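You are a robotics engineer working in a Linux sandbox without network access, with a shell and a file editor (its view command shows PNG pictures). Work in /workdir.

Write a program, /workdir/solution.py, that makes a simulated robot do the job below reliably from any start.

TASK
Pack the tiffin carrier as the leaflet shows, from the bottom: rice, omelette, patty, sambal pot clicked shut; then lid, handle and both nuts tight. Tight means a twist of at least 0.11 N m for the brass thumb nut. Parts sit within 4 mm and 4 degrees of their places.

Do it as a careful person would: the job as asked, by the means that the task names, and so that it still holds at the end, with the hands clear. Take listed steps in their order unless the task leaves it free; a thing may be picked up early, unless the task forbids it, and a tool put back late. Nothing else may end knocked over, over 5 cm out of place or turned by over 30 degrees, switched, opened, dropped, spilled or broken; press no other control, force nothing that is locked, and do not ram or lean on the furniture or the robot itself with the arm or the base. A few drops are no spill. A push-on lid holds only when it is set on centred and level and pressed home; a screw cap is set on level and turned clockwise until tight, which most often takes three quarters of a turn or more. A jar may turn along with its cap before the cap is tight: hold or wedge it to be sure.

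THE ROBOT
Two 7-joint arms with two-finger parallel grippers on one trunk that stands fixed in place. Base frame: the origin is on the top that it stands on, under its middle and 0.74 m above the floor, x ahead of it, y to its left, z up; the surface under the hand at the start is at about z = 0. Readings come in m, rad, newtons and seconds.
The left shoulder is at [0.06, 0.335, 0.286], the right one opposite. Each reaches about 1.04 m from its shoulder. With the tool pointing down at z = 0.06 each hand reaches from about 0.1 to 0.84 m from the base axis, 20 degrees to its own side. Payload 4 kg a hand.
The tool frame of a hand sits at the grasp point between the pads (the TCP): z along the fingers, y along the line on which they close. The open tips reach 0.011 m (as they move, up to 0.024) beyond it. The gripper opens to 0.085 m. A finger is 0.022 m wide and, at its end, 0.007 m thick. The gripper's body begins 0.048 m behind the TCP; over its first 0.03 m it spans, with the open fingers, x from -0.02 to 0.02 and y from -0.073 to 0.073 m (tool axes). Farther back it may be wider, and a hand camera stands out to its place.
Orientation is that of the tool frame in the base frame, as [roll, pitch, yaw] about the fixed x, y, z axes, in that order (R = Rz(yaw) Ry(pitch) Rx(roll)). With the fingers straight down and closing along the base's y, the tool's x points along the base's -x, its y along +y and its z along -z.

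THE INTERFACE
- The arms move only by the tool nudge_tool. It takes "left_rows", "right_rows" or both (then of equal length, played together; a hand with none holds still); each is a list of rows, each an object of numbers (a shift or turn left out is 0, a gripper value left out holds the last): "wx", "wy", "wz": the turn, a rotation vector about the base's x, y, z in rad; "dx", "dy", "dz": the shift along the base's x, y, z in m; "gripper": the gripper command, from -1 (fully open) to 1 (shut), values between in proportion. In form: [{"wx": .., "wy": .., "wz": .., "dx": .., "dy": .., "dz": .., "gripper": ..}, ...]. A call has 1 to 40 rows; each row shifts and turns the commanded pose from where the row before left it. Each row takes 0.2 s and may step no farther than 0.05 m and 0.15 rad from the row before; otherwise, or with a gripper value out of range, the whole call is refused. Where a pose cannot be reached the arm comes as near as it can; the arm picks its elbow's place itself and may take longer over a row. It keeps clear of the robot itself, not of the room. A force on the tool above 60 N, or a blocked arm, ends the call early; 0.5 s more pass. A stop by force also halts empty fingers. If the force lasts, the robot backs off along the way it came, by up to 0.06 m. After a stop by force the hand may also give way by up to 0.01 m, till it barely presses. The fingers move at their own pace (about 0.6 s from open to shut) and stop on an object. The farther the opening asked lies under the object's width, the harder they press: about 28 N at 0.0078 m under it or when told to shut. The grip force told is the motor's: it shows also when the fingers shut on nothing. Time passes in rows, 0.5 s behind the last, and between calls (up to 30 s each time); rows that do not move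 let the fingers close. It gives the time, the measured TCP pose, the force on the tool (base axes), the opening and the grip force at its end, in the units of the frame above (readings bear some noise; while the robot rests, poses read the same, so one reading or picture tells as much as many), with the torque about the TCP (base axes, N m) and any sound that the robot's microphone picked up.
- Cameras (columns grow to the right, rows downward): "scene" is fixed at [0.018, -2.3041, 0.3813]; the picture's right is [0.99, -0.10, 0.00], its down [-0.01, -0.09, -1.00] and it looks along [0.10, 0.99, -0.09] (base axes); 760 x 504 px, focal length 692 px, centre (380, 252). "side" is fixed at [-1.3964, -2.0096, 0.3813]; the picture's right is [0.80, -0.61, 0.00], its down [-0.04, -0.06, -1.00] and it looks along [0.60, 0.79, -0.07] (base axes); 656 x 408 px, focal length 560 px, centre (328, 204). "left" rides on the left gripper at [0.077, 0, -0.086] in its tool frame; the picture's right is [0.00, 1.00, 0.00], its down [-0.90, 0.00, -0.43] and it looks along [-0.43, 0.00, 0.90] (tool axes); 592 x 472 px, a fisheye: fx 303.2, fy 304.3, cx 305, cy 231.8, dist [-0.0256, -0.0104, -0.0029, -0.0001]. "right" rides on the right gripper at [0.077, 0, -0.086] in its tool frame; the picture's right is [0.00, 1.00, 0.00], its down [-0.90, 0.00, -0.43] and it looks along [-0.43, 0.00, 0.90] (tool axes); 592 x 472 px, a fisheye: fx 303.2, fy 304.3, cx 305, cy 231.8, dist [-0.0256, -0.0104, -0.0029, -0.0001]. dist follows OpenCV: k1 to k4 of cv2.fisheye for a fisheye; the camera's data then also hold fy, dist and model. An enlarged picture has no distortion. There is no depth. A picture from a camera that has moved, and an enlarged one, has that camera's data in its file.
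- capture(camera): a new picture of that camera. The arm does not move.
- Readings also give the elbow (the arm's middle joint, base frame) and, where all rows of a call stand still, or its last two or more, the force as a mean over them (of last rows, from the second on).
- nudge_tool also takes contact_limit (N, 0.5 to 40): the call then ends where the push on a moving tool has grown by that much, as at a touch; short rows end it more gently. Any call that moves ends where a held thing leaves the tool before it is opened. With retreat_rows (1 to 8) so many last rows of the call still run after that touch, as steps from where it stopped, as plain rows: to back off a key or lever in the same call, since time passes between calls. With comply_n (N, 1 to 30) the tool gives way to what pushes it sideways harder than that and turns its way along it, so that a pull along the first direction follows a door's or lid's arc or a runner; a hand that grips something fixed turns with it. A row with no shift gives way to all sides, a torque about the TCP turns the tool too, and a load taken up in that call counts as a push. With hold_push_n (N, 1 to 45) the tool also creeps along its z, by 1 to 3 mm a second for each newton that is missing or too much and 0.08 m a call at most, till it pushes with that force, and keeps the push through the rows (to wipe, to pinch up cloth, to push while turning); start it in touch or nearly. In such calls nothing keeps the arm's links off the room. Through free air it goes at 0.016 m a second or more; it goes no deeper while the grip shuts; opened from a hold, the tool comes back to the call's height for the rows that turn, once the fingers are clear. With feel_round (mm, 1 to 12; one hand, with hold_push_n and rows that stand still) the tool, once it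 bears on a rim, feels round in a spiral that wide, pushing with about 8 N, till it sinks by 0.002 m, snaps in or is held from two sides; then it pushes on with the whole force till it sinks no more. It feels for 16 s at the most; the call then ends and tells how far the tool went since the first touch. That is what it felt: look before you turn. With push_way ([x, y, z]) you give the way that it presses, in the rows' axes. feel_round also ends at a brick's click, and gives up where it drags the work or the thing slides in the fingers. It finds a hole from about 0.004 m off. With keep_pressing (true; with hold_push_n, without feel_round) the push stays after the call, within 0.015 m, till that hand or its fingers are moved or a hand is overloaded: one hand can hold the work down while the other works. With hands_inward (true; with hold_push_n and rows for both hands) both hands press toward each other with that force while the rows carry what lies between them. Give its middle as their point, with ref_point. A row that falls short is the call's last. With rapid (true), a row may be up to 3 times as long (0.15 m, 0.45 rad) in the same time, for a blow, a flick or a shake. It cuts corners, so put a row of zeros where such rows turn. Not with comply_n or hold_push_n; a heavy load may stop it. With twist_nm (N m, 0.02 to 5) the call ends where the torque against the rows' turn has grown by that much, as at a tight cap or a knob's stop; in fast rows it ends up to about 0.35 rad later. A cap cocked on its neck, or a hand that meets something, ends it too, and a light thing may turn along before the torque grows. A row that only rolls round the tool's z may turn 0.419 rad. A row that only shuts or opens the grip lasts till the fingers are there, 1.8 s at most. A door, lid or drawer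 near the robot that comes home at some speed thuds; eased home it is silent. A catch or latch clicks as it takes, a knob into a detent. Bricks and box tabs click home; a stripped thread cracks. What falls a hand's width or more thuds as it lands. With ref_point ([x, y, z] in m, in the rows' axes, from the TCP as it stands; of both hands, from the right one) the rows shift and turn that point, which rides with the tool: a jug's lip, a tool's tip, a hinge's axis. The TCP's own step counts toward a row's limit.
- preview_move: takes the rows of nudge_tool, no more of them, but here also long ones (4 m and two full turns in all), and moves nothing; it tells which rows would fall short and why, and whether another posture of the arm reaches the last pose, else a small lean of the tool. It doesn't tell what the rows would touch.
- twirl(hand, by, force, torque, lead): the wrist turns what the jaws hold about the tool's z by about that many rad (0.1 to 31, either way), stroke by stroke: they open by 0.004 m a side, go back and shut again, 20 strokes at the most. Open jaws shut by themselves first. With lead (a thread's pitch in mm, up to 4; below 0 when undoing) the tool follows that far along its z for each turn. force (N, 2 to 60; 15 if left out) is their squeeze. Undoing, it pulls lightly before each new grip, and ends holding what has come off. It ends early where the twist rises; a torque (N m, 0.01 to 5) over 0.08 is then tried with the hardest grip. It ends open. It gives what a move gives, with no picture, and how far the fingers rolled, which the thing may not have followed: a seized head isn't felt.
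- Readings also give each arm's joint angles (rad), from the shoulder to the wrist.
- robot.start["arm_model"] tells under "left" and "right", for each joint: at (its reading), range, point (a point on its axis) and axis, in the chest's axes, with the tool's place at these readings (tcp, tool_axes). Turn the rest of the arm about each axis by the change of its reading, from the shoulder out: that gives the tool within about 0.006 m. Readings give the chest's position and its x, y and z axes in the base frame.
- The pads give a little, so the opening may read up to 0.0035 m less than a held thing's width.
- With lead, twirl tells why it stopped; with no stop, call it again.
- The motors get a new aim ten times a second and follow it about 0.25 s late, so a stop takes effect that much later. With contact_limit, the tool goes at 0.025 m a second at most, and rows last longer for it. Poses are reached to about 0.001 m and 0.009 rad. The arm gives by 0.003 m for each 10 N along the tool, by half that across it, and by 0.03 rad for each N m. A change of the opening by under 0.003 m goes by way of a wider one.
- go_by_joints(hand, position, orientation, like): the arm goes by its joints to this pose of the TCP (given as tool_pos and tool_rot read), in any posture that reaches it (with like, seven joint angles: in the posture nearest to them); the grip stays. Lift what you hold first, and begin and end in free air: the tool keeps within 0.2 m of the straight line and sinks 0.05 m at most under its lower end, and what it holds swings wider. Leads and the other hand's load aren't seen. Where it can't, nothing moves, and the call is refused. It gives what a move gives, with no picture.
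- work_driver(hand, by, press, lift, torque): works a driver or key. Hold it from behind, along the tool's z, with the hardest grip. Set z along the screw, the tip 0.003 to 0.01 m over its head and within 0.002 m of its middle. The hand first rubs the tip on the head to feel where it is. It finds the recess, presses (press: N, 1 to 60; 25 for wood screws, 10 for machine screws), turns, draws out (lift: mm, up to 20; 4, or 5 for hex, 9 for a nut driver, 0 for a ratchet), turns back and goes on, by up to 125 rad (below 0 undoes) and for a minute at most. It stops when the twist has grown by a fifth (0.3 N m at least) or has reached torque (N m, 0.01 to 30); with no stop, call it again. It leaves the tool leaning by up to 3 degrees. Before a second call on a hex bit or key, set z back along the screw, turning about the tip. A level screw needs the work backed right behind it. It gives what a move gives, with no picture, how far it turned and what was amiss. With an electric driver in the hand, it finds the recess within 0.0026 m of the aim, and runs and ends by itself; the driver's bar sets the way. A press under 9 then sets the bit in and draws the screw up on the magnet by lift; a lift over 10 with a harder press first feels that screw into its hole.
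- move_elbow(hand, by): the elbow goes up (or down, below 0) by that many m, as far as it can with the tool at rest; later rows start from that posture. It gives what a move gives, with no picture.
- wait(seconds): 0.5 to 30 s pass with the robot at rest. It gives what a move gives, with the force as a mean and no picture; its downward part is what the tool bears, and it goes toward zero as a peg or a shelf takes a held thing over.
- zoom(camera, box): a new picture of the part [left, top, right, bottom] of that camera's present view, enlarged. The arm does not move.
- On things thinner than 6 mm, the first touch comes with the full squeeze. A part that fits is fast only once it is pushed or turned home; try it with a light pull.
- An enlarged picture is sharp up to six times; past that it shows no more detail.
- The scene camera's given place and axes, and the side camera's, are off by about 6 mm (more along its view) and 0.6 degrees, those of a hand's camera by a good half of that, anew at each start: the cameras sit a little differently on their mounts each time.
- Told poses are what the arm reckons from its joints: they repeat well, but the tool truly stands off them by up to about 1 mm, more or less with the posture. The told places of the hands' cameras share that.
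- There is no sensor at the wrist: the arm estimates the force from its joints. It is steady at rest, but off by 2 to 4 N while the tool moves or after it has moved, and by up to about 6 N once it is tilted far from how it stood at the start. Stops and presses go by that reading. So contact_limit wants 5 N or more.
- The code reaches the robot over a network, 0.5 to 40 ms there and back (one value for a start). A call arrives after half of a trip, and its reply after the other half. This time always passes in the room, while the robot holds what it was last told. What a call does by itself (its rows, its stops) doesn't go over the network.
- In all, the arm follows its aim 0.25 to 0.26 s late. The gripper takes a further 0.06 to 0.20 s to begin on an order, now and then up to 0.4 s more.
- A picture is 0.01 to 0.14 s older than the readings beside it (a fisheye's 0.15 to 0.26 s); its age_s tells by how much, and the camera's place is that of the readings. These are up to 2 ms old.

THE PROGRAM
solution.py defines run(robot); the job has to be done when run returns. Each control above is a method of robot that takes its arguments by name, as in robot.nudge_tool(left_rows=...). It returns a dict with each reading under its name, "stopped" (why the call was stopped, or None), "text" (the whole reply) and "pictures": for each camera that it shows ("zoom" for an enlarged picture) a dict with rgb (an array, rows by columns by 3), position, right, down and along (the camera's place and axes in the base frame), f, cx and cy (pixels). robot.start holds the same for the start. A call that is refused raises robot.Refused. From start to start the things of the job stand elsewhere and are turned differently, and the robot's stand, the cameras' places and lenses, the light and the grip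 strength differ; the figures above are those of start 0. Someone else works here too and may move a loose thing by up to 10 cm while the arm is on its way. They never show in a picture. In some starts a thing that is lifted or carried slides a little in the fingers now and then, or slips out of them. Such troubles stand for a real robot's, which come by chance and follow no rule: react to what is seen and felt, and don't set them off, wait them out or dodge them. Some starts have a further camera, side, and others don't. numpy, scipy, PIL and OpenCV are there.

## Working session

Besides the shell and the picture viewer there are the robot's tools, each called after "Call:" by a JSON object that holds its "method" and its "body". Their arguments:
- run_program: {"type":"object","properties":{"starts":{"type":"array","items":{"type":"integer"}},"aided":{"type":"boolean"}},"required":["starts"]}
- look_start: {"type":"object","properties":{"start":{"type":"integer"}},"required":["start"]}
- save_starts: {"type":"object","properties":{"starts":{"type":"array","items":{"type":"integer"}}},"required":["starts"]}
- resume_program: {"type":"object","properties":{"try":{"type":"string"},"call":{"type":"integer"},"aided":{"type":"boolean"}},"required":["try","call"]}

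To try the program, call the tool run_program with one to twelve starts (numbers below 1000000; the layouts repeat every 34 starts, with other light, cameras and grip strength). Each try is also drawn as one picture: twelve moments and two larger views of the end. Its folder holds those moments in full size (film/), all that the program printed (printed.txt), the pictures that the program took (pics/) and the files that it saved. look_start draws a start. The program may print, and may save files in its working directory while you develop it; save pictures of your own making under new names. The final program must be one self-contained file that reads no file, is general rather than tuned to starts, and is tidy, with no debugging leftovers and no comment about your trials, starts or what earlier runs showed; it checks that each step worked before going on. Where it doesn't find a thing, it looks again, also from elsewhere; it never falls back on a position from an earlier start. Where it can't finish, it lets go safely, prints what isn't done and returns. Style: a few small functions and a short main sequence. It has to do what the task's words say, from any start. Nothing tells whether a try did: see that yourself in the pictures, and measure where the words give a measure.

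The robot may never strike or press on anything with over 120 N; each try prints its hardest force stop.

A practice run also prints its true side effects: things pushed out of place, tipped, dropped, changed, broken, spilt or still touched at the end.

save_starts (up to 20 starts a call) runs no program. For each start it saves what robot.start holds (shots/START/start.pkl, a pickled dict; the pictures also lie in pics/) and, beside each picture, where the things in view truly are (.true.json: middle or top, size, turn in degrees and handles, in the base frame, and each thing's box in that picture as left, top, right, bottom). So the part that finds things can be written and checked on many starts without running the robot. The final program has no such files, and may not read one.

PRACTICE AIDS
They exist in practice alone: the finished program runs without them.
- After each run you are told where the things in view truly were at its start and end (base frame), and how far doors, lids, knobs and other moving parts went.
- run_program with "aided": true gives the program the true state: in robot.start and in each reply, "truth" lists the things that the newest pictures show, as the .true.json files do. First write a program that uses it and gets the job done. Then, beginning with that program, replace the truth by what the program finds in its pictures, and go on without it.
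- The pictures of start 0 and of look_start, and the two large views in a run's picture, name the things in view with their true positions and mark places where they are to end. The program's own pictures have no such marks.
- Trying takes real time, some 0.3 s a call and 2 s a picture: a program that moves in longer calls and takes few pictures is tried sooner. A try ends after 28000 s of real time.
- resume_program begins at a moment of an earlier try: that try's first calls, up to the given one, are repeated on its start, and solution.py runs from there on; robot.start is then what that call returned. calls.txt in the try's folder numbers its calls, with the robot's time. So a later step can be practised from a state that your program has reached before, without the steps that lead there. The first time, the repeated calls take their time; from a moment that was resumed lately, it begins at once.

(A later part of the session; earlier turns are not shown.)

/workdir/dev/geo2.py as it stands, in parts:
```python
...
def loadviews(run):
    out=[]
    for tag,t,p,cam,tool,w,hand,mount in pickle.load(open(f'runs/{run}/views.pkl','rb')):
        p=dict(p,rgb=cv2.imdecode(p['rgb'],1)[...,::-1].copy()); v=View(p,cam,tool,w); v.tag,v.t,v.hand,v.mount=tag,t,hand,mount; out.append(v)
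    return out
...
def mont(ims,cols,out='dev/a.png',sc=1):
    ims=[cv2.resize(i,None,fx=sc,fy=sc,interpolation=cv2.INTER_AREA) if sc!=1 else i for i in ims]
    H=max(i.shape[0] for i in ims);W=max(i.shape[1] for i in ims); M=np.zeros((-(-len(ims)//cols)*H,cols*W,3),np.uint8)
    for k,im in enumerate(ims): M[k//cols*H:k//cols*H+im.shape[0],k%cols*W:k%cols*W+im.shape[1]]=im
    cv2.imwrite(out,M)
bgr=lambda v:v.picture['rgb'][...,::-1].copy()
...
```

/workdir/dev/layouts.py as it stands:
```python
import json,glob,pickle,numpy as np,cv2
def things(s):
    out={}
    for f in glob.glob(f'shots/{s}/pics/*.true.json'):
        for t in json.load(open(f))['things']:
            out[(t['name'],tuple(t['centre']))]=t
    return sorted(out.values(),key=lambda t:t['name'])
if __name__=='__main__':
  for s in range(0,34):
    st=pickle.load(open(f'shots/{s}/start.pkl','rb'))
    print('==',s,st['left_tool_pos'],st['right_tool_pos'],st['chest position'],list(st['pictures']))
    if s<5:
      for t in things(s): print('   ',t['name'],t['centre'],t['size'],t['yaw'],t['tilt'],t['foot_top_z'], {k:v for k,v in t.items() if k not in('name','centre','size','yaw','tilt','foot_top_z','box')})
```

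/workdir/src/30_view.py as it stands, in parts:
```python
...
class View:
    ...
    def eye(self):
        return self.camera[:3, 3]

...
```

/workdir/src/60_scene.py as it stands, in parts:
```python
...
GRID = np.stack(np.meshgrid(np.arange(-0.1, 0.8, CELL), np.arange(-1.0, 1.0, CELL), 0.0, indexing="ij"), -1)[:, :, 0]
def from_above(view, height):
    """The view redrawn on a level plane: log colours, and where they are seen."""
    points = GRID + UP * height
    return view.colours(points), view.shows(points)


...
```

```bash
cd /workdir; cat src/30_view.py src/40_arm.py
```

```text
# ---------------------------------------------------------------- pictures and edge fitting

def to_pixels(lens, camera, points):
    """Pixel coordinates of base-frame points, for a fisheye or an enlarged picture."""
    x, y, z = np.moveaxis(apply(inverse(camera), points), -1, 0)
    if "dist" in lens:
        radius = np.hypot(x, y) + 1e-9
        angle = np.arctan2(radius, z)
        scale = angle * np.polyval([*lens["dist"][::-1], 1], angle ** 2) / radius
    else:
        scale = 1 / np.maximum(z, 1e-3)
    return np.stack([lens["cx"] + lens["f"] * x * scale,
                     lens["cy"] + lens.get("fy", lens["f"]) * y * scale], -1)


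@dataclass
class View:
    """A picture of a hand's camera, with the hand's state at that moment."""
    picture: dict
    camera: np.ndarray
    tool: np.ndarray
    width: float

    @property
    def eye(self):
        return self.camera[:3, 3]

    @cached_property
    def tones(self):
        return np.log(self.picture["rgb"].astype(np.float32) + 12)

    def colours(self, points):
        """Logarithms of the colours at these points."""
        pixels = (to_pixels(self.picture, self.camera, points) - 0.5).astype(np.float32)
        found = cv2.remap(self.tones, pixels.reshape(len(points), -1, 2), None, cv2.INTER_LINEAR,
                          borderMode=cv2.BORDER_REPLICATE)
        return found.reshape(*pixels.shape[:-1], 3)

    def shows(self, points, past_hand=True):
        """Which points are inside the picture and not hidden by the hand."""
        pixels = to_pixels(self.picture, self.camera, points)
        size = np.array(self.picture["rgb"].shape[1::-1])
        seen = np.all((pixels > 3) & (pixels < size - 3), axis=-1)
        if "dist" in self.picture:
            seen &= unit(points - self.eye) @ self.camera[:3, 2] > 0.56
        if past_hand:
            eye = apply(inverse(self.tool), self.eye)
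            ray = apply(inverse(self.tool), points) - eye + 1e-9
            for box in hand_boxes(self.width)[:10] + np.array([[-1], [1]]) * 0.7 * MM:
                near, far = (box[0] - eye) / ray, (box[1] - eye) / ray
                enter, leave = np.minimum(near, far).max(-1), np.maximum(near, far).min(-1)
                seen &= (enter > leave) | (enter > 1) | (leave < 0)
        return seen


# An outline is a function of the eye's place that returns rows of visible edge points:
# x, y, z, the edge's direction, and how far the surface bulges out to its right. All in mm.

def line(start, end, count, bulge=0.0):
    points = np.linspace(start, end, count)
    return np.c_[points, np.tile(unit(points[-1] - points[0]), (count, 1)), np.full(count, bulge)]


def circle(radius, z, count, x=0.0, bulge=0.0):
    angle = np.arange(count) * 2 * np.pi / count
    cos, sin, zero = np.cos(angle), np.sin(angle), np.zeros(count)
    return np.c_[x + radius * cos, radius * sin, z + zero, -sin, cos, zero, bulge + zero]


def tube(edges):
    """Both sides of a wire that runs along these edge points."""
    return np.vstack([edges, edges * (1, 1, 1, -1, -1, -1, 1)])


def facing(eye, edges, slope):
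    """Whether a face at a circle, its normal this many degrees above level, is turned to the eye."""
    outward = np.cross(edges[:, 3:6], UP)
    normal = outward * np.cos(np.radians(slope)) + UP * np.sin(np.radians(slope))
    return np.sum(normal * (eye - edges[:, :3]), axis=1) > 0


def corner(eye, edges, low, high):
    """The part of a circle that shows as an edge, between faces of these two slopes."""
    below, above = facing(eye, edges, low), facing(eye, edges, high)
    edges[below & ~above, 3:6] *= -1
    return edges[(below ^ above) | (below & above & (edges[:, 6] == 0))]


def flanks(eye, radius, bottom, top, count, x=0.0):
    """The two outline lines of an upright cylinder."""
    distance = np.hypot(eye[0] - x, eye[1])
    if distance < 1.2 * radius:
        return np.zeros((0, 7))
    toward, half = np.arctan2(eye[1], eye[0] - x), np.arccos(radius / distance)
    rows = []
    for angle, ends in ((toward + half, (bottom, top)), (toward - half, (top, bottom))):
        foot = (x + radius * np.cos(angle), radius * np.sin(angle))
        rows.append(line((*foot, ends[0]), (*foot, ends[1]), count))
    return np.vstack(rows)


def drum(eye, radius, bottom, top, rounding=0.0):
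    """The edges of a short cylinder."""
    upper = circle(radius - rounding, top - rounding, 48, bulge=rounding)
    lower = circle(radius - rounding, bottom + rounding, 48, bulge=rounding)
    return np.vstack([corner(eye, upper, 0, 90), corner(eye, lower, -90, 0),
                      flanks(eye, radius, bottom + rounding + 1, top - rounding - 1, 3)])


def not_behind(eye, edges, radius, bottom, top):
    """Drops edge points that an upright cylinder round the origin hides."""
    along = edges[:, None, :3] + np.linspace(0.005, 0.7, 60)[:, None] * (eye - edges[:, None, :3])
    inside = (np.hypot(along[..., 0], along[..., 1]) < radius) & (along[..., 2] > bottom) & (along[..., 2] < top)
    return edges[~inside.any(axis=1)]


def edge_points(view, outline, place, past_hand):
    """The visible points of an outline in the base frame, with their directions and normals."""
    edges = outline(apply(inverse(place), view.eye) / MM)
    points, along = apply(place, edges[:, :3] * MM), edges[:, 3:6] @ place[:3, :3].T
    normal = unit(np.cross(points - view.eye, along))
    points = points + edges[:, 6:] * MM * normal
    seen = view.shows(points, past_hand)
    return points[seen], along[seen], normal[seen]


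def edge_offsets(view, outline, place, reach, past_hand):
    """Outline points, their normals, and the offset and strength of the nearest edge in the picture."""
    points, along, normal = edge_points(view, outline, place, past_hand)
    if not len(points):
        return np.zeros((0, 8))
    pixel = np.linalg.norm(points - view.eye, axis=1).mean() / view.picture["f"]
    step = max(reach / 12, pixel / 2)
    offsets = np.arange(-28, 29) * step
    grid = (points[:, None, None] + offsets[:, None, None] * normal[:, None, None]
            + np.array([-3, 0, 3])[:, None] * step * along[:, None, None])
    profile = view.colours(grid).mean(axis=2)
    slope = np.linalg.norm(gaussian_filter1d(profile, 1.6, axis=1, order=1, mode="nearest"), axis=2) * 4
    left, mid, right = slope[:, :-2], slope[:, 1:-1], slope[:, 2:]
    merit = np.sqrt(mid) * np.exp(-0.5 * (offsets[1:-1] / reach) ** 2) * ((mid >= left) & (mid > right))
    best = np.arange(len(points)), merit.argmax(axis=1)
    vertex = 0.5 * (left - right)[best] / np.minimum((left - 2 * mid + right)[best], -1e-9)
    offset = offsets[1:-1][best[1]] + step * np.clip(vertex, -1, 1)
    return np.c_[points, normal, offset, mid[best] ** 2 / (mid[best] ** 2 + 0.07 ** 2)]


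def fit(views, outline, guess, slack, reaches, past_hand=True):
    """Moves an outline onto the edges in the views; returns its pose and the share of it that is borne out.

    slack is how far the guess may be off (mm and degrees, own axes); reaches are the search widths in mm.
    """
    place, slack = guess, np.array(slack) * np.repeat([MM, np.pi / 180], 3) + 1e-7
    for reach in np.array(reaches) * MM:
        found = np.vstack([edge_offsets(view, outline, place, reach, past_hand) for view in views])
        if len(found) < 8:
            return guess, 0.0
        points, normal = apply(inverse(place), found[:, :3]), found[:, 3:6] @ place[:3, :3]
        offset, strength = found[:, 6], found[:, 7]
        jacobian, step = np.c_[normal, np.cross(points, normal)], np.zeros(6)
        prior = difference(inverse(place) @ guess, np.eye(4))
        for spread in np.array([1.0, 0.7, 0.5, 0.35, 0.25]) * reach:
            weight = strength / (1 + ((offset - jacobian @ step) / spread) ** 2) ** 2 / reach ** 2
            step = np.linalg.solve(jacobian.T * weight @ jacobian + np.diag(slack ** -2.0),
                                   jacobian.T * weight @ offset + prior / slack ** 2)
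        place = place @ shift(*step[:3]) @ turn(*step[3:])
    return place, np.mean(strength * np.exp(-((offset - jacobian @ step) / (0.6 * reach)) ** 2))


def lattice(spans, step):
    """Shifts (m) that fill a box of these half sizes (mm)."""
    axes = [np.arange(-(span // size), span // size + 1) * size for span, size in zip(spans, np.broadcast_to(step, 3))]
    return np.stack(np.meshgrid(*axes), axis=-1).reshape(-1, 3) * MM


def slide(views, outline, guess, shifts, blur, past_hand=True):
    """The one of these shifts of a guess that lays the outline best on edges, and how well."""
    steps = [np.zeros((len(shifts), 1))]
    for view in views:
        points, _, normal = edge_points(view, outline, guess, past_hand)
        if len(points):
            moved, across = points + shifts[:, None], blur * MM * normal
            steps.append(np.sum((view.colours(moved + across) - view.colours(moved - across)) ** 2, axis=2))
    match = np.mean(np.hstack(steps) / (np.hstack(steps) + 0.2 ** 2), axis=1)
    return pose(shifts[match.argmax()]) @ guess, match.max()


def best(results):
    return max(results, key=lambda result: result[1])


def search(views, outline, guesses, shifts, slack, reaches, tries=3):
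    """Slides each guess about, then fits the most promising ones."""
    rough = sorted((slide(views, outline, guess, shifts, reaches[0] * 0.7) for guess in guesses), key=lambda r: -r[1])
    return best(fit(views, outline, place, slack, reaches) for place, _ in rough[:tries])


def pad_outline(eye):
    """The edges of both open finger pads in the tool frame."""
    rows = []
    for side in (1, -1):
        face, back, outer = side * 42.45, side * 44.03, side * 49.07
        rows += [line((10.9, back, -24), (10.9, back, 4), 10), line((10.9, outer, -24), (10.9, outer, -4), 10),
                 line((-10.9, face, -24), (-10.9, face, 4), 10), line((-7, face, 11.3), (7, face, 11.3), 6),
                 line((-9, face, -25.92), (9, face, -25.92), 6)]
        rows += [line((10.9, back + side, z), (10.9, outer - side, z), 6) for z in (-25.92, 8.04)]
    return np.vstack(rows)


# ---------------------------------------------------------------- one arm

UPPER_ARM, FOREARM, WRIST = 0.4208, 0.3143, 0.31
TRAVEL_HEIGHT = 0.33
GRAIN = np.repeat([MM, np.radians(0.5)], 3)


def camera_pose(picture):
    axes = np.stack([picture["right"], picture["down"], picture["along"]], axis=1)
    return pose(picture["position"], Rotation.from_matrix(axes).as_matrix())


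class Arm:
    def __init__(self, robot, hand):
        self.robot, self.hand, self.readings = robot, hand, robot.start
        self.side = 1 if hand == "left" else -1
        model = robot.start["arm_model"][hand]
        self.shoulder = np.add(robot.start["chest position"], model["point"][1])
        self.limits = np.array(model["range"]) + (0.06, -0.06)
        self.lens = robot.start["pictures"][hand]
        self.mount = inverse(self.tool) @ camera_pose(self.lens)

    def reading(self, name):
        return self.readings[f"{self.hand}_{name}"]

    @property
    def tool(self):
        return pose(self.reading("tool_pos"), Rotation.from_euler("xyz", self.reading("tool_rot")).as_matrix())

    @property
    def width(self):
        return self.reading("width")

    def act(self, control, **arguments):
        """Runs a control that gives readings; returns why it was stopped, if it was."""
        self.readings = getattr(self.robot, control)(**arguments)
        return self.readings["stopped"]

    def posture(self, goal):
        """Joint angles for a tool pose with the elbow straight up, or None if there are none."""
        wrist = apply(goal, (0, 0, -WRIST)) - self.shoulder
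        span, bearing = np.linalg.norm(wrist), np.arctan2(wrist[1], wrist[0])
        if not 0.26 < span < 0.70:
            return None
        bend = np.arccos((span ** 2 - UPPER_ARM ** 2 - FOREARM ** 2) / (2 * UPPER_ARM * FOREARM))
        lift = np.arccos(wrist[2] / span) - np.arcsin(FOREARM * np.sin(bend) / span)
        rest = (inverse(turn(z=bearing) @ turn(y=lift + bend)) @ goal @ turn(z=np.pi))[:3, :3]
        swivel, pitch, roll = Rotation.from_matrix(rest).as_euler("ZYZ")
        joints = np.array([-self.side * bearing, lift, 0, bend, self.side * swivel, pitch, self.side * roll])
        return joints if np.all((joints > self.limits[:, 0]) & (joints < self.limits[:, 1])) else None

    def swing(self, goal):
        """Goes by the joints; for free air only."""
        joints = self.posture(goal)
        if joints is None:
            raise Trouble(f"the {self.hand} arm does not reach there")
        angles = Rotation.from_matrix(goal[:3, :3]).as_euler("xyz")
        if self.act("go_by_joints", hand=self.hand, position=goal[:3, 3].tolist(), orientation=angles.tolist(),
                    like=joints.tolist()):
            raise Trouble(f"the {self.hand} arm was stopped on its way")

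    def nudge(self, step, count=1, width=None, rest=0, **options):
        row = dict(zip(("dx", "dy", "dz", "wx", "wy", "wz"), (np.asarray(step) / count).tolist()))
        if width is not None:
            row["gripper"] = float(np.clip(1 - 2 * width / OPEN, -1, 1))
        return self.act("nudge_tool", **{f"{self.hand}_rows": [row] * count + [{"dx": 0.0}] * rest}, **options)

    def move(self, goal, pace=0.03, **options):
        """Goes in a straight line, by pace metres a row."""
        step = difference(goal, self.tool)
        count = np.ceil(max(np.linalg.norm(step[:3]) / pace, np.linalg.norm(step[3:]) / 0.1, 1))
        return self.nudge(step, int(min(count, 38)), **options)

    def settle(self, goal):
        """Takes out what is left of the distance to a pose, in the arm's smallest steps."""
        for _ in range(3):
            steps = np.fix(difference(goal, self.tool) / GRAIN + 0.4 * np.sign(difference(goal, self.tool)))
            if not steps.any():
                return
            self.nudge(steps * GRAIN, rest=1)

    def set_grip(self, width):
        self.nudge(np.zeros(6), width=width, rest=2)

    def look(self, point=None, radius=None):
        """A view of the hand's camera: all of it, or enlarged round a ball of this radius."""
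        camera = self.tool @ self.mount
        if point is None:
            picture = self.robot.capture(camera=self.hand)["pictures"][self.hand]
            return View(picture, camera, self.tool, self.width)
        size = np.array(self.lens["rgb"].shape[1::-1])
        half = np.clip(self.lens["f"] * radius / np.linalg.norm(point - camera[:3, 3]), 30, 230)
        middle = np.clip(to_pixels(self.lens, camera, point), half + 1, size - half - 1)
        box = np.r_[middle - half, middle + half].astype(int).tolist()
        picture = self.robot.zoom(camera=self.hand, box=box)["pictures"]["zoom"]
        return View(picture, camera, self.tool, self.width)

    def calibrate(self):
        """Finds the camera's true place on the hand from the open finger pads."""
        views = [self.look(apply(self.tool, (0, side * 0.046, -0.006)), 0.03) for side in (1, -1)]
        shifts = lattice((11, 11, 16), (1, 1, 2)) @ views[0].camera[:3, :3].T
        rough = [slide(views, pad_outline, self.tool, part, 0.7, past_hand=False)[0] for part in np.array_split(shifts, 5)]
        place, score = best(fit(views, pad_outline, guess, (6, 6, 6, 1.5, 1.5, 1.5), (1.5, 1, 0.6, 0.4, 0.3, 0.3),
                                past_hand=False) for guess in rough)
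        if score < 0.5:
            raise Trouble(f"the {self.hand} camera does not show its fingers")
        self.mount = inverse(place) @ self.tool @ self.mount
```

```bash
cd /workdir; cat src/50_parts.py src/60_scene.py; cat dev/harness.py dev/build.sh dev/geo2.py
```

```text
# ---------------------------------------------------------------- the parts (origin: middle of the foot)

ROD_X, ROD_TOP = 66.0, 222.0


def tin_outline(eye):
    rows = [tube(circle(53.6, 44.9, 60, bulge=1.22))]
    for x in (ROD_X, -ROD_X):
        top, hole_top, hole_foot = circle(9, 37.9, 24, x), circle(4.55, 37.9, 24, x), circle(4.55, 33.8, 24, x)
        ear = np.vstack([top[~facing(eye, top, -10) & (abs(top[:, 0]) > 61)],
                         hole_top[facing(eye, hole_top, -20)], hole_foot[~facing(eye, hole_foot, 20)]])
        rows.append(not_behind(eye, ear, 55, 0, 46))
    return np.vstack(rows)


def lid_outline(eye):
    outer, inner, foot = circle(26.9, 23, 36), circle(24.2, 23, 36), circle(26.9, 11.7, 36)
    return np.vstack([not_behind(eye, tube(circle(54.5, 6.1, 60, bulge=1.1)), 27, 10, 23),
                      outer[~facing(eye, outer, 0)], inner[facing(eye, inner, 0)], foot[facing(eye, foot, 0)]])


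def pot_outline(eye):
    return np.vstack([not_behind(eye, drum(eye, 24, 0, 17), 20.5, 17, 24), circle(20.5, 23.8, 36),
                      circle(17.4, 23.8, 36)])


def nut_outline(eye):
    return np.vstack([drum(eye, 12.7, 3, 16), circle(3.7, 16, 16)])


def handle_outline(eye):
    rows = [tube(line((-20, 0, 46.7), (20, 0, 46.7), 6, bulge=2.5))]
    for side in (1, -1):
        rows += [line((-72, side * 12, 14), (72, side * 12, 14), 20), circle(4, 14, 20, side * ROD_X),
                 line((side * 80, -10, 14), (side * 80, 10, 14), 6)]
    return np.vstack(rows)


def rods_outline(eye):
    """The threaded ends of the frame's rods."""
    rows = []
    for x in (ROD_X, -ROD_X):
        thread_end = circle(3, 204.2, 16, x)
        rows += [circle(2, ROD_TOP, 14, x), flanks(eye, 3, 206, 220, 8, x), thread_end[facing(eye, thread_end, -20)]]
    return np.vstack(rows)


# ---------------------------------------------------------------- finding things on the worktop

CELL = 0.0025
BOARD_TOP, BOARD_HALF = 0.008, np.array([0.16, 0.45])
GRID = np.stack(np.meshgrid(np.arange(-0.1, 0.8, CELL), np.arange(-1.0, 1.0, CELL), 0.0, indexing="ij"), -1)[:, :, 0]


def from_above(view, height):
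    """The view redrawn on a level plane: log colours, and where they are seen."""
    points = GRID + UP * height
    return view.colours(points), view.shows(points)


def board_outline(eye):
    x, y = BOARD_HALF / MM
    return np.vstack([edge for side in (1, -1) for edge in (
        line((side * x, -y, 8), (side * x, y, 8), 60), line((-x, side * y, 8), (x, side * y, 8), 30))])


def find_board(views):
    """The beige board is warmer in colour than the worktop round it."""
    def band(margin):
        offsets = np.abs(np.mgrid[-70:71, -186:187].transpose(1, 2, 0)) * CELL
        return np.all(offsets < BOARD_HALF + margin, axis=-1).astype(np.float32)

    response = 0
    for view in views:
        colours, seen = from_above(view, BOARD_TOP)
        warmth = colours[..., 0] - colours[..., 2]
        warmth = np.clip(warmth, *np.percentile(warmth[seen], (20, 70)))
        warmth = np.where(seen, (warmth - warmth[seen].mean()) / warmth[seen].std(), 0).astype(np.float32)
        response += cv2.filter2D(warmth, -1, 2 * band(0) - band(0.014) - band(-0.014), borderType=cv2.BORDER_CONSTANT)
    middle = pose(GRID.reshape(-1, 3)[response.argmax()])
    return max((fit(views, board_outline, middle @ turn(z=angle), (15, 15, 0, 0, 0, 3), (12, 8, 5, 4, 3))
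                for angle in (-0.04, 0, 0.04)), key=lambda result: result[1])

# ======== development harness
import pickle, sys, time, traceback
np.set_printoptions(precision=2,suppress=True,linewidth=200)
class Spy:
    def __init__(s,robot):
        s.r=robot; s.start=robot.start; s.Refused=robot.Refused; s.log=[]; s.truth={}; s.last=robot.start; s.n=0
        s.keep('start',{},robot.start)
    def keep(s,name,k,r):
        e={a:b for a,b in r.items() if a!='pictures'}
        e['pictures']={c:dict(p,rgb=cv2.imencode('.png',p['rgb'][...,::-1])[1]) for c,p in (r.get('pictures') or {}).items()}
        e["wall"]=time.time(); s.log.append((name,k,e)); s.seen=r.get('truth') or getattr(s,'seen',None)
        if 'left_tool_pos' in r: s.last=r
    def __getattr__(s,name):
        f=getattr(s.r,name)
        def g(**k):
            try: r=f(**k)
            except s.Refused as e:
                s.log.append((name,k,{'refused':str(e)})); raise
            s.n+=1; s.keep(name,k,r); return r
        return g
    def save(s): pickle.dump(s.log,open('spy.pkl','wb'))
def D(x,y,z,yaw=0,pitch=0): return pose((x,y,z))@turn(z=yaw)@turn(y=pitch)@FINGERS_DOWN
def tpose(t):
    return pose(np.array(t['centre'])-[0,0,t['size'][2]/2])@turn(z=np.radians(t['yaw']))
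def state(a,tag=''):
    r=a.readings; h=a.hand
    print(f"[{a.robot.n} {r['t']:.0f}s] {tag} {h} p",a.tool[:3,3]*1e3,'w %.1f g %.1f'%(a.width*1e3,a.reading('grip_force')),'F',a.reading('wrist_force'),'T',a.reading('torque'),r['stopped'] or '',
      [l for l in r['text'].split('\n') if not l.startswith(('left_','right_','chest','t:','left joints allow','right joints allow','truth'))][:4] or '',flush=True)
def wrap(main):
    def run(robot):
        spy=Spy(robot); out=open('out.txt','w'); old=sys.stdout; sys.stdout=out; t0=time.time()
        try: main(spy)
        except Exception: traceback.print_exc(file=out); traceback.print_exc(file=old,limit=-2)
        print('real %.0f s, robot %.0f s, calls %d, cpu %.0f'%(time.time()-t0,spy.last['t'],spy.n,time.process_time()),file=old)
        sys.stdout=old; out.close(); spy.save()
    return run
def tget(robot,n,i=0): return [t for t in robot.start['truth'] if t['name']==n][i]
def tnear(robot,n,p):
    c=[t for t in robot.seen if t['name']==n]
    return min(c,key=lambda t:np.linalg.norm(np.array(t['centre'])-p)) if c else None
def tshow(robot,n,p):
    t=tnear(robot,n,p); print('   truth',t and {k:v for k,v in t.items() if k not in('box','size')})
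def footpose(t):
    p=tpose(t); p[2,3]=t['foot_top_z'][0]; return p
def high(G,z=.3):
    H=G.copy(); H[2,3]=z; return H
def perr(p): return np.r_[p[:3,3]*1e3,np.degrees(Rotation.from_matrix(p[:3,:3]).as_rotvec())]
VIEWS=[]
def keepview(tag,a,v,t=None):
    VIEWS.append((tag,t,dict(v.picture,rgb=cv2.imencode('.png',v.picture['rgb'][...,::-1])[1]),v.camera,v.tool,v.width,a.hand,a.mount)); pickle.dump(VIEWS,open('views.pkl','wb')); return v
#!/bin/bash
# build.sh experiment.py : src + harness + experiment
cd /workdir; cat src/*.py dev/harness.py "$@" > solution.py; python -m py_compile solution.py && wc -l solution.py
import sys,glob,pickle,json; sys.path.insert(0,'dev')
exec(''.join(open(f).read() for f in sorted(glob.glob('src/*.py'))))
np.set_printoptions(precision=2,suppress=True,linewidth=200)
def tpose(t): return pose(np.array(t['centre'])-[0,0,t['size'][2]/2])@turn(z=np.radians(t['yaw']))
def loadviews(run):
    out=[]
    for tag,t,p,cam,tool,w,hand,mount in pickle.load(open(f'runs/{run}/views.pkl','rb')):
        p=dict(p,rgb=cv2.imdecode(p['rgb'],1)[...,::-1].copy()); v=View(p,cam,tool,w); v.tag,v.t,v.hand,v.mount=tag,t,hand,mount; out.append(v)
    return out
def draw(view,outline,place,im=None,col=(255,0,255),sc=1,r=1):
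    if im is None: im=cv2.resize(view.picture['rgb'][...,::-1],None,fx=sc,fy=sc,interpolation=cv2.INTER_CUBIC)
    e=outline(apply(inverse(place),view.eye)/MM); P=apply(place,e[:,:3]*MM); al=e[:,3:6]@place[:3,:3].T
    P=P+e[:,6:]*MM*unit(np.cross(P-view.eye,al)); ok=view.shows(P,outline is not pad_outline)
    for (u,v),o in zip((to_pixels(view.picture,view.camera,P)*sc-.5).clip(-9999,9999),ok):
        if o: cv2.circle(im,(int(u*16),int(v*16)),int(16*r),col,-1,cv2.LINE_AA,4)
    return im
def mont(ims,cols,out='dev/a.png',sc=1):
    ims=[cv2.resize(i,None,fx=sc,fy=sc,interpolation=cv2.INTER_AREA) if sc!=1 else i for i in ims]
    H=max(i.shape[0] for i in ims);W=max(i.shape[1] for i in ims); M=np.zeros((-(-len(ims)//cols)*H,cols*W,3),np.uint8)
    for k,im in enumerate(ims): M[k//cols*H:k//cols*H+im.shape[0],k%cols*W:k%cols*W+im.shape[1]]=im
    cv2.imwrite(out,M)
bgr=lambda v:v.picture['rgb'][...,::-1].copy()
from scipy.optimize import least_squares
def shape_fit(groups,make,p0,sig,reaches=(4,3,2,1.2,.8,.5,.4,.3),wob=.3):
    """groups: list of (views, pose); make(p)->outline.  joint fit of the shape, poses and a small per-view shift"""
    keys=list(p0); x=np.array([p0[k] for k in keys],float); x0=x.copy(); S=np.array([sig.get(k,2) for k in keys])
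    poses=[g[1].copy() for g in groups]; eyes={}
    for gi,(vs,_) in enumerate(groups):
        for v in vs: eyes.setdefault((gi,tuple(v.eye.round(4))),len(eyes))
    W=np.zeros((len(eyes),3)); n=len(x)+4*len(groups)+3*len(eyes)
    for reach in reaches:
        J=[];R=[];Wt=[]
        for gi,(vs,_) in enumerate(groups):
            for v in vs:
                ei=eyes[gi,tuple(v.eye.round(4))]; pl=shift(*W[ei]*MM)@poses[gi]; eye=apply(inverse(pl),v.eye)/MM
                def pts(x):
                    e=make(dict(zip(keys,x)))(eye); P=apply(pl,e[:,:3]*MM); return P+e[:,6:]*MM*unit(np.cross(P-v.eye,e[:,3:6]@pl[:3,:3].T))
                P=pts(x); ok=v.shows(P); f=edge_offsets(v,make(dict(zip(keys,x))),pl,reach*MM,True)
                if not len(f): continue
                j=np.zeros((len(f),n))
                for k in range(len(x)):
                    for d in(1e-4,-1e-4):
                        y=x.copy(); y[k]+=d; Q=pts(y)
                        if Q.shape==P.shape: j[:,k]=np.sum((Q-P)[ok]*f[:,3:6],1)/d/MM; break
                o=len(x)+4*gi; j[:,o:o+3]=f[:,3:6]; j[:,o+3]=np.cross(f[:,:3]-pl[:3,3],f[:,3:6])[:,2]/.06
                o=len(x)+4*len(groups)+3*ei; j[:,o:o+3]=f[:,3:6]
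                J.append(j);R.append(f[:,6]/MM);Wt.append(f[:,7])
        J=np.vstack(J);R=np.concatenate(R);Wt=np.concatenate(Wt); st=np.zeros(n)
        pri=np.r_[S,np.tile([5,5,1e-3,5],len(groups)),np.full(3*len(eyes),wob)]; pv=np.r_[x0-x,np.zeros(4*len(groups)),-W.ravel()]
        for sp in np.array([1,.7,.5,.35,.25])*reach:
            w=Wt/(1+((R-J@st)/sp)**2)**2/reach**2
            st=np.linalg.solve(J.T*w@J+np.diag(pri**-2.),J.T*w@R+pv/pri**2)
        x+=st[:len(x)]
        for gi in range(len(groups)):
            d=st[len(x)+4*gi:][:4]; poses[gi]=shift(*d[:3]*MM)@poses[gi]@turn(z=d[3]/60)
        W+=st[len(x)+4*len(groups):].reshape(-1,3)
    res=R-J@st; print({k:round(float(a),2) for k,a in zip(keys,x)},'inl',np.mean(abs(res)<.2).round(2),'wob',W.std(0))
    for g,p in zip(groups,poses): print('  pose err',difference(p,g[1])[:3]*1e3,np.degrees(difference(p,g[1])[5]).round(2))
    return dict(zip(keys,x)),poses,lambda gi,v:shift(*W[eyes[gi,tuple(v.eye.round(4))]]*MM)@poses[gi]
def footpose(t):
    p=tpose(t); p[2,3]=t['foot_top_z'][0]; return p
ALL=lambda:[loadviews('006_start8'),loadviews('006_start13')]
def groups_of(runs,tag): return [([v for v in V if v.tag==tag],footpose([v for v in V if v.tag==tag][0].t)) for V in runs if any(v.tag==tag for v in V)]
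from layouts import things
def startviews(s):
    st=pickle.load(open(f'shots/{s}/start.pkl','rb')); out=[]
    for h in HANDS:
        p=st['pictures'][h]; out.append(View(p,camera_pose(p),pose(st[h+'_tool_pos'],Rotation.from_euler('xyz',st[h+'_tool_rot']).as_matrix()),st[h+'_width']))
    return out
def truth_of(s):
    T=[t for t in things(s) if 'tilt' in t]; b=[t for t in T if 'board' in t['name']]
    return T,(pose((*b[0]['centre'][:2],0))@turn(z=np.radians(b[0]['yaw']+90)) if b else None)
SURV=[0,2,9,11,15,17,18,21,26,30,33]
def loadspy(run):
    L=pickle.load(open(f'runs/{run}/spy.pkl','rb'))
    for n,k,e in L:
        for p in e.get('pictures',{}).values(): p['rgb']=cv2.imdecode(p['rgb'],1)[...,::-1].copy()
    return L
class Replay:
    Refused=RuntimeError
    def __init__(s,L): s.L=L; s.start=L[0][2]; s.i=0
    def __getattr__(s,name):
        def g(**k):
            s.i+=1; assert s.L[s.i][0]==name,(s.i,name,s.L[s.i][0]); return s.L[s.i][2]
        return g
```

```bash
cd /workdir; cat dev/ex6.py; cat dev/layouts.py; cat dev/colors.py; cat dev/ex3.py; cat dev/ex4.py
```

```text
def main(robot):
    A={h:Arm(robot,h) for h in HANDS}; L,R=A['left'],A['right']
    for a in A.values():
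        m=a.mount; a.calibrate(); d=difference(inverse(m)@a.mount,np.eye(4)); print(a.hand,d[:3]*1e3,np.degrees(d[3:]))
    B,s=find_board([keepview('start',a,View(a.lens,a.tool@a.mount,a.tool,a.width)) for a in A.values()]); print(perr(B),s)
    for a,y in((R,.52),(L,.14),(L,.44),(R,.16)):
        a.swing(B@D(.02,a.side*y,.41,a.side*np.pi/2)); a.act('wait',seconds=.5); keepview('survey',a,a.look(),robot.seen); state(a)
    for t in robot.start['truth']:
        if t['name']=='brass thumb nut' and t.get('tilt',0)>8:
            c=np.array(t['centre'])
            for yaw in(np.pi,2.,-2.):
              for pitch in(0,.3,.5):
                az=np.arctan2(c[1]+.335,c[0]-.06); G=pose(c)@turn(z=az)@turn(y=pitch)@turn(z=yaw)@shift(z=.09)@FINGERS_DOWN@shift(-.02)
                if R.posture(G) is None: continue
                R.swing(high(G,.3)); R.move(G); R.act('wait',seconds=.5); keepview('nut',R,R.look(c,.025),t); R.move(high(G,.3)); break
run=wrap(main)
import json,glob,pickle,numpy as np,cv2
def things(s):
    out={}
    for f in glob.glob(f'shots/{s}/pics/*.true.json'):
        for t in json.load(open(f))['things']:
            out[(t['name'],tuple(t['centre']))]=t
    return sorted(out.values(),key=lambda t:t['name'])
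if __name__=='__main__':
  for s in range(0,34):
    st=pickle.load(open(f'shots/{s}/start.pkl','rb'))
    print('==',s,st['left_tool_pos'],st['right_tool_pos'],st['chest position'],list(st['pictures']))
    if s<5:
      for t in things(s): print('   ',t['name'],t['centre'],t['size'],t['yaw'],t['tilt'],t['foot_top_z'], {k:v for k,v in t.items() if k not in('name','centre','size','yaw','tilt','foot_top_z','box')})
import sys; sys.path.insert(0,'dev')
from ba import *
from layouts import things
import collections
D=collections.defaultdict(list)
def feat(c):
    l=np.log(np.asarray(c,float)+6); return np.stack([l[...,1],l[...,0]-l[...,1],l[...,1]-l[...,2]],-1)
for s in range(34):
    st=pickle.load(open(f'shots/{s}/start.pkl','rb')); T=things(s)
    for h in('left','right'):
        p=st['pictures'][h]; im=cv2.GaussianBlur(p['rgb'],(0,0),1)
        def col(P):
            uv=project(p,P); ok=(uv[:,0]>5)&(uv[:,0]<587)&(uv[:,1]>3)&(uv[:,1]<265)&(np.hypot(uv[:,0]-p['cx'],uv[:,1]-p['cy'])<270)
            if ok.mean()<.3 or (len(P)<100 and not ok.all()): return None
            return np.median(feat(im[uv[ok,1].astype(int),uv[ok,0].astype(int)]),0)
        bd=[t for t in T if 'beige' in t['name']]
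        if not bd: continue
        rng=np.random.default_rng(0)
        ref=col(np.array(bd[0]['centre'])+rng.uniform(-1,1,(500,3))*[.15,.44,0])
        if ref is None: continue
        D['ref'].append(ref)
        for t in T:
            if 'size' not in t or 'board' in t['name'] or 'leaf' in t['name']: continue
            a=np.arange(20)/20*6.28; r=t['size'][1]*(.3 if 'enamel lid'!=t['name'] else .38); z=t['foot_top_z'][1]-.004
            if 'frame' in t['name']: z=.012
            if 'handle' in t['name']: z=.02
            if 'tin' in t['name']: z=.035
            c=col(np.stack([t['centre'][0]+r*np.cos(a),t['centre'][1]+r*np.sin(a),z+0*a],1))
            if c is not None: D[t['name']].append(c-ref)
        for k in range(10):
            q=np.array([rng.uniform(.05,.65),bd[0]['centre'][1]+rng.choice([-1,1])*rng.uniform(.5,.6),0]); c=col(q[None])
            if c is not None: D['table'].append(c-ref)
            q=np.array(bd[0]['centre'])+rng.uniform(-1,1,3)*[.15,.44,0]
            if min(np.linalg.norm(q[:2]-t['centre'][:2]) for t in T if 'board' not in t['name'])>.1:
                c=col(q[None])
                if c is not None: D['board'].append(c-ref)
np.set_printoptions(precision=2,suppress=True)
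for k,v in D.items():
    v=np.array(v); print(f'{k:24s}',len(v),*[np.percentile(v[:,i],[0,5,50,95,100]) for i in range(3)])
class Kin:
    def __init__(s,robot,h):
        m=robot.start['arm_model'][h]; s.at=np.array(m['at']); s.lim=np.array(m['range'])
        s.pt=np.array(m['point'])+robot.start['chest position']; s.ax=unit(np.array(m['axis']))
        s.tool=pose(np.array(m['tcp'])+robot.start['chest position'],Rotation.from_matrix(np.array(m['tool_axes']).T).as_matrix())
    def fk(s,q):
        T=np.eye(4); P=[];A=[]
        for R,p,a in zip(Rotation.from_rotvec(s.ax*(q-s.at)[:,None]).as_matrix(),s.pt,s.ax):
            P.append(apply(T,p)); A.append(T[:3,:3]@a); T=T@pose(p-R@p,R)
        return T@s.tool,np.array(P),np.array(A)
    def ik(s,G):
        w=apply(G,(0,0,-.31))-s.pt[1]
        q=np.array([np.arctan2(w[1],w[0])*s.ax[0,2],.4,0,1.7,0,1.04,0])
        q[6]=-difference(G,s.fk(q)[0])[5]*np.sign(s.ax[6]@s.tool[:3,2])
        free=[0,1,3,4,5,6]
        for i in range(30):
            T,P,A=s.fk(q); e=difference(G,T)
            if np.abs(e).max()<1e-4: q=(q+np.pi)%(2*np.pi)-np.pi; return q
            J=np.hstack([np.cross(A,T[:3,3]-P),A]).T[:,free]
            q[free]+=np.clip(J.T@np.linalg.solve(J@J.T+1e-4*np.eye(6),e),-.4,.4)
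def run(robot):
    import sys; out=open('out.txt','w'); old=sys.stdout; sys.stdout=out
    np.set_printoptions(precision=2,suppress=True,linewidth=200)
    b=Bot(robot); e=Eye(b); K={h:Kin(robot,h) for h in HANDS}
    now=lambda h:pose(*b.pose(h))
    def joints(h,G):
        q=K[h].ik(G); t=b.last['t']
        r=b.call('go_by_joints',hand=h,position=G[:3,3].tolist(),orientation=Rotation.from_matrix(G[:3,:3]).as_euler('xyz').tolist(),like=q.tolist())
        print('J',h,round(r['t']-t,1),'s q',q,np.array(r[h+'_joint angles'])-q,'err',difference(G,now(h))*1e3,r['stopped'])
        return r
    D=lambda x,y,z,yaw=0,pitch=0:pose((x,y,z),down(yaw,pitch))
    def row(h,d,n=1,**k):
        return b.call('nudge_tool',**{h+'_rows':[dict(zip(('dx','dy','dz','wx','wy','wz'),map(float,d/n)))]*n},**k)
    r=joints('left',D(.3,.62,.35)); print([l for l in r['text'].split('\n') if not l.startswith(('left_','right_','chest'))])
    h='right'
    for yaw in(0,1.57):
        joints(h,D(.35,-.45,.33,yaw)); e.zoom
        u,v=project(robot.start['pictures']['scene'],[.33,-.45,.42]); robot.zoom(camera='scene',box=[int(u-65),int(v-65),int(u+65),int(v+65)])
    for G in(D(.33,.0,.3,1.),D(.3,-.05,.33,-1.),D(.3,.1,.3,-2.5)):
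        joints(h,G)
        b.call('wait',seconds=1); print(' wait',difference(G,now(h))*1e3)
        for i in range(4):
            row(h,difference(G,now(h))); print(' fix',difference(G,now(h))*1e3)
        row(h,np.zeros(6)); print(' zero',difference(G,now(h))*1e3)
        for i in range(3):
            G=shift(x=.0005)@G; row(h,np.r_[.0005,0,0,0,0,0]); print(' +x',difference(G,now(h))*1e3)
        for i in range(3):
            G=shift(z=-.005)@G; row(h,np.r_[0,0,-.005,0,0,0],contact_limit=6); print(' -z',difference(G,now(h))*1e3,b.last[h+'_wrist_force'],b.last['stopped'])
    # geometry pictures
    T=robot.start['truth']; get=lambda n,i=0:[t for t in T if t['name']==n][i]
    def look(h,t,half,yaws=(0,2.,-2.),dist=.12,dz=0):
        c=np.array(t['centre'])+[0,0,dz]
        for yaw in yaws:
            G=D(c[0],c[1],c[2]+dist,yaw)@shift(-.01); 
            joints(h,pose((*now(h)[:2,3],.32),now(h)[:3,:3])) if now(h)[2,3]<.25 and yaw==yaws[0] else None
            if yaw==yaws[0]: joints(h,pose((*G[:2,3],.32),G[:3,:3]))
            joints(h,G); b.call('wait',seconds=.5); e.zoom(h,c,half,t['name'])
    def pads(h):
        p,R=b.pose(h)
        for s_ in(1,-1): e.zoom(h,p+R@[0,s_*.046,-.006],60,'finger')
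    for n,half in(('sambal pot',60),('sambal pot lid',60),('potato patty',60),('brass thumb nut',40)):
        look(h,get(n),half,dist=.08)
    pads(h)
    look(h,get('enamel tin',3),130,yaws=(0,1.3,-1.3),dist=.10)
    look(h,get('tiffin frame'),170,yaws=(0,1.3,-1.3),dist=.07,dz=.11)
    t=get('tiffin frame'); a=np.radians(t['yaw'])
    for yaw in(0,1.3,-1.3):
        c=np.array(t['centre']); joints(h,D(c[0],c[1],.29,yaw)); b.call('wait',seconds=.5)
        for s_ in(1,-1): e.zoom(h,[c[0]+s_*.066*np.cos(a),c[1]+s_*.066*np.sin(a),.225],40,'tip')
        e.zoom(h,[c[0],c[1],.01],80,'base')
    for yaw in(-.5,0,.5):
        c=get('carrying handle')['centre']; joints(h,D(c[0]-.02,c[1],.30,yaw)); b.call('wait',seconds=.5); e.zoom(h,c,80,'carrying handle')
    joints(h,D(.3,-.6,.35)); h='left'
    for n,half in(('enamel lid',110),('rice mound',60),('spring onion omelette',60)):
        look(h,get(n),half,dist=.09)
    pads(h)
    e.save(); sys.stdout=old; out.close()
def main(robot):
    A={h:Arm(robot,h) for h in HANDS}; views=[]
    for a in A.values():
        m=a.mount; a.calibrate(); d=difference(inverse(m)@a.mount,np.eye(4)); print(a.hand,d[:3]*1e3,np.degrees(d[3:]))
    T=robot.start['truth']; get=lambda n,i=0:[t for t in T if t['name']==n][i]
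    def shots(a,t,tag,targets,dist,yaws=(0,1.6,-1.6,3.1),offs=((.02,0),(.05,.05),(.05,-.05),(.0,0))):
        c=np.mean([p for p,r in targets],0); first=True
        for yaw,(ox,oy) in zip(yaws,offs):
            G=D(c[0],c[1],dist,yaw)@shift(-ox,oy)
            if a.posture(G) is None: print('skip',tag,yaw); continue
            H=G.copy(); H[2,3]=max(.3,dist)
            if a.posture(H) is None: print('skipH',tag,yaw); continue
            try:
                a.swing(H); a.move(G,.04); a.act('wait',seconds=.5)
            except robot.Refused as e: print('refused',e); continue
            for p,r in targets:
                v=a.look(np.array(p),r); views.append((tag,t,dict(v.picture,rgb=cv2.imencode('.png',v.picture['rgb'][...,::-1])[1]),v.camera,v.tool,v.width,a.hand,a.mount))
            a.move(H,.05); state(a,tag)
    def simple(a,n,r,dist,i=0,**k):
        t=get(n,i); shots(a,t,n,[(t['centre'],r)],dist,**k)
    L,R=A['left'],A['right']
    L.swing(D(.35,.62,.33,-1))
    t=get('enamel tin',3); e=apply(tpose(t),[[.064,0,.04],[-.064,0,.04]])
    shots(R,t,'enamel tin',[(t['centre'],.085),(e[0],.022),(e[1],.022)],.14)
    t=get('tiffin frame'); e=apply(tpose(t),[[.066,0,.215],[-.066,0,.215]])
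    shots(R,t,'tiffin frame',[(np.array(t['centre'])-[0,0,.11],.09),(e[0],.02),(e[1],.02)],.285)
    t=get('carrying handle'); shots(R,t,'carrying handle',[(t['centre'],.095)],.28,yaws=(0,1.3,-1.3))
    simple(R,'sambal pot',.035,.09); simple(R,'sambal pot lid',.035,.09); simple(R,'brass thumb nut',.02,.09)
    simple(R,'potato patty',.037,.09)
    R.swing(D(.35,-.55,.33,0))
    simple(L,'enamel lid',.07,.12); simple(L,'spring onion omelette',.04,.09); simple(L,'rice mound',.04,.1,yaws=(0,1.3,.6))
    pickle.dump(views,open('views.pkl','wb'))
run=wrap(main)
```

View /workdir/dev/plan0.png

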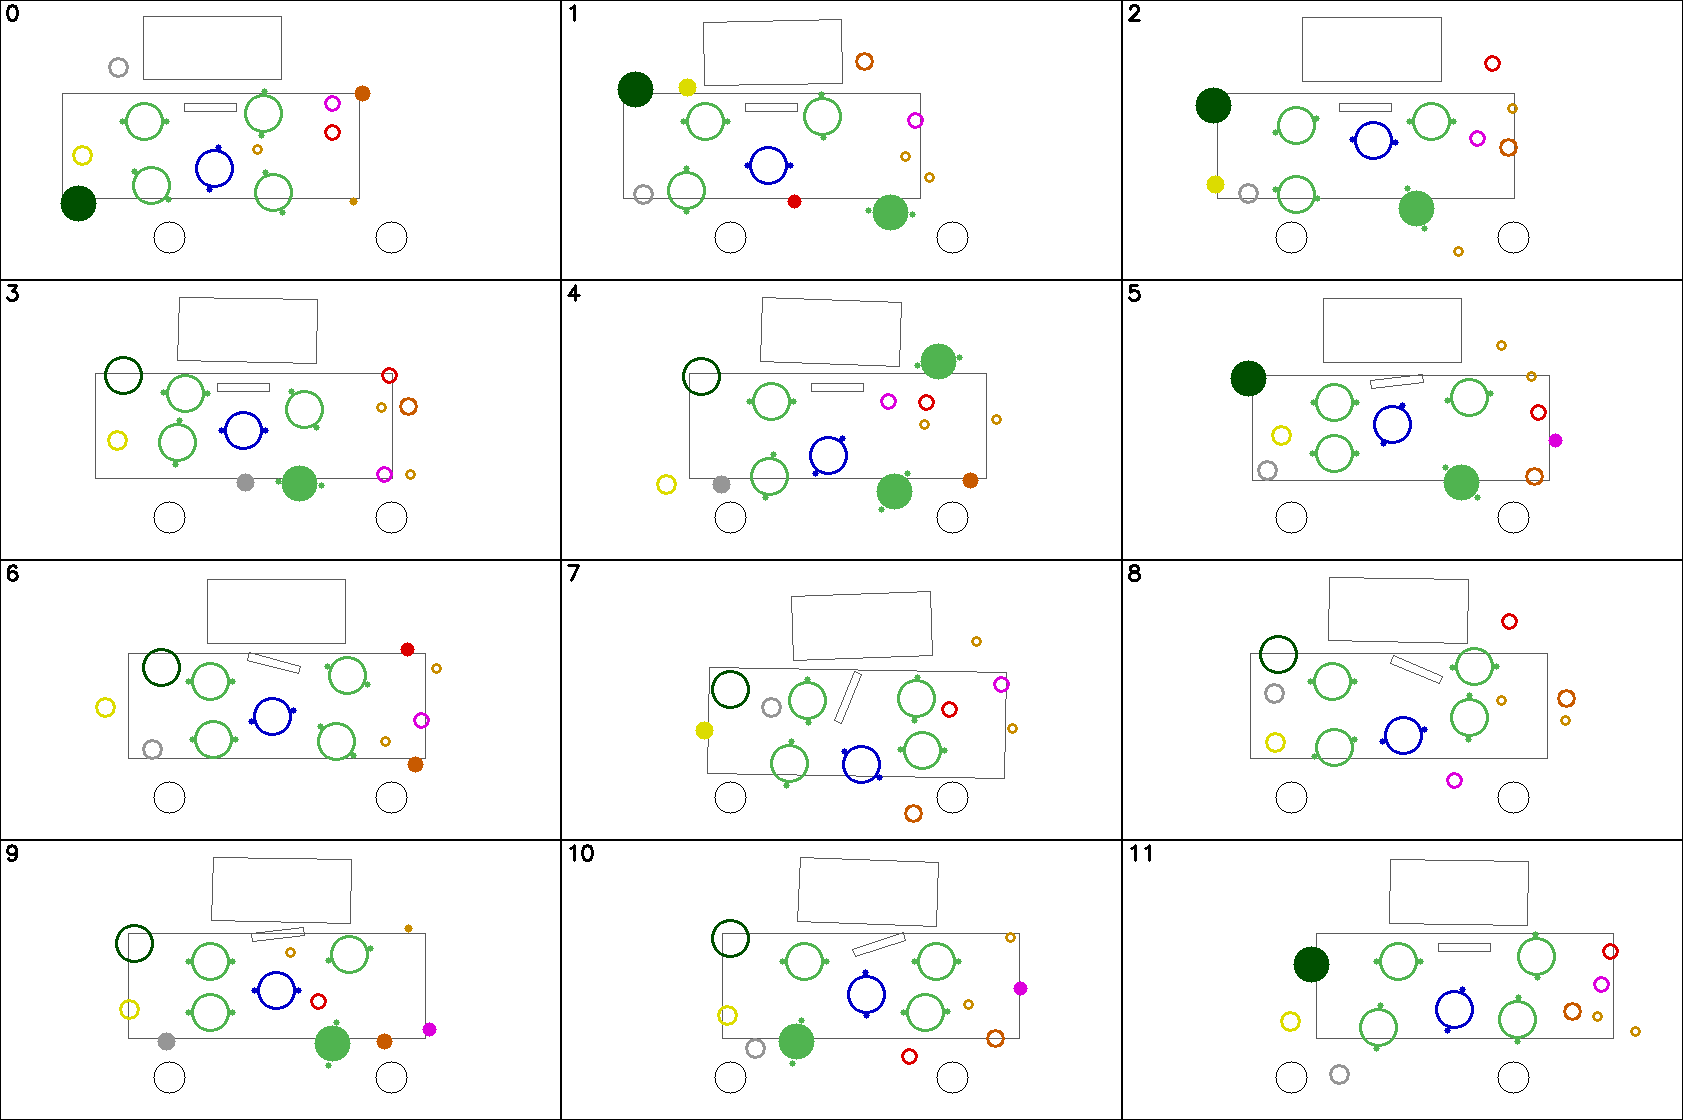

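View /workdir/start0/pics/000_scene.png

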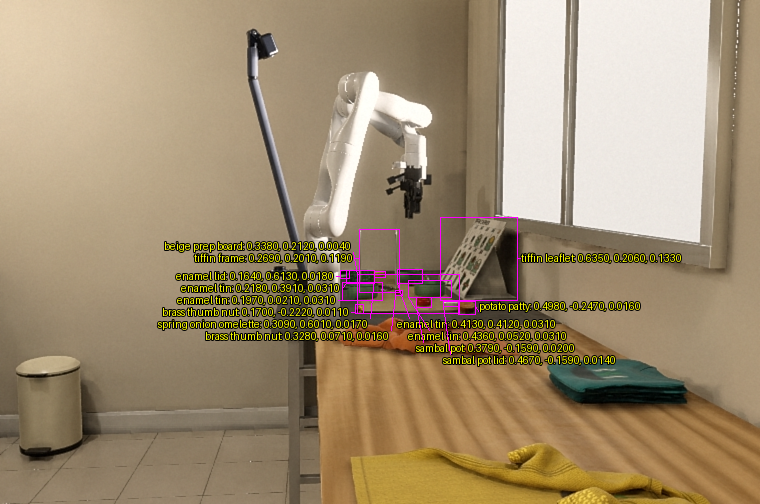

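```bash
cd /workdir; cat > /tmp/a.py <<'E'
exec(open('dev/geo2.py').read())
V=[v for v in loadviews('008_start9') if v.tag=='survey']
mont([bgr(v) for v in V],2,'dev/a.png',sc=1.3)
ims=[]
for s in (9,17):
  V=[v for v in loadviews(f'008_start{s}') if v.tag=='survey']
  acc=0;W=0
  for v in V:
    c,seen=from_above(v,.02); w=seen*np.exp(-np.linalg.norm(GRID[...,:2]-v.eye[:2],axis=-1)/.01)
    acc=acc+c*w[...,None]; W=W+w
  im=np.exp(acc/(W[...,None]+1e-200))-12; ims.append(im.clip(0,255).astype(np.uint8)[::-1,::-1,::-1])
mont(ims,1,'dev/b.png',sc=1.7)
E
python /tmp/a.py
```

```text
(no output)
```

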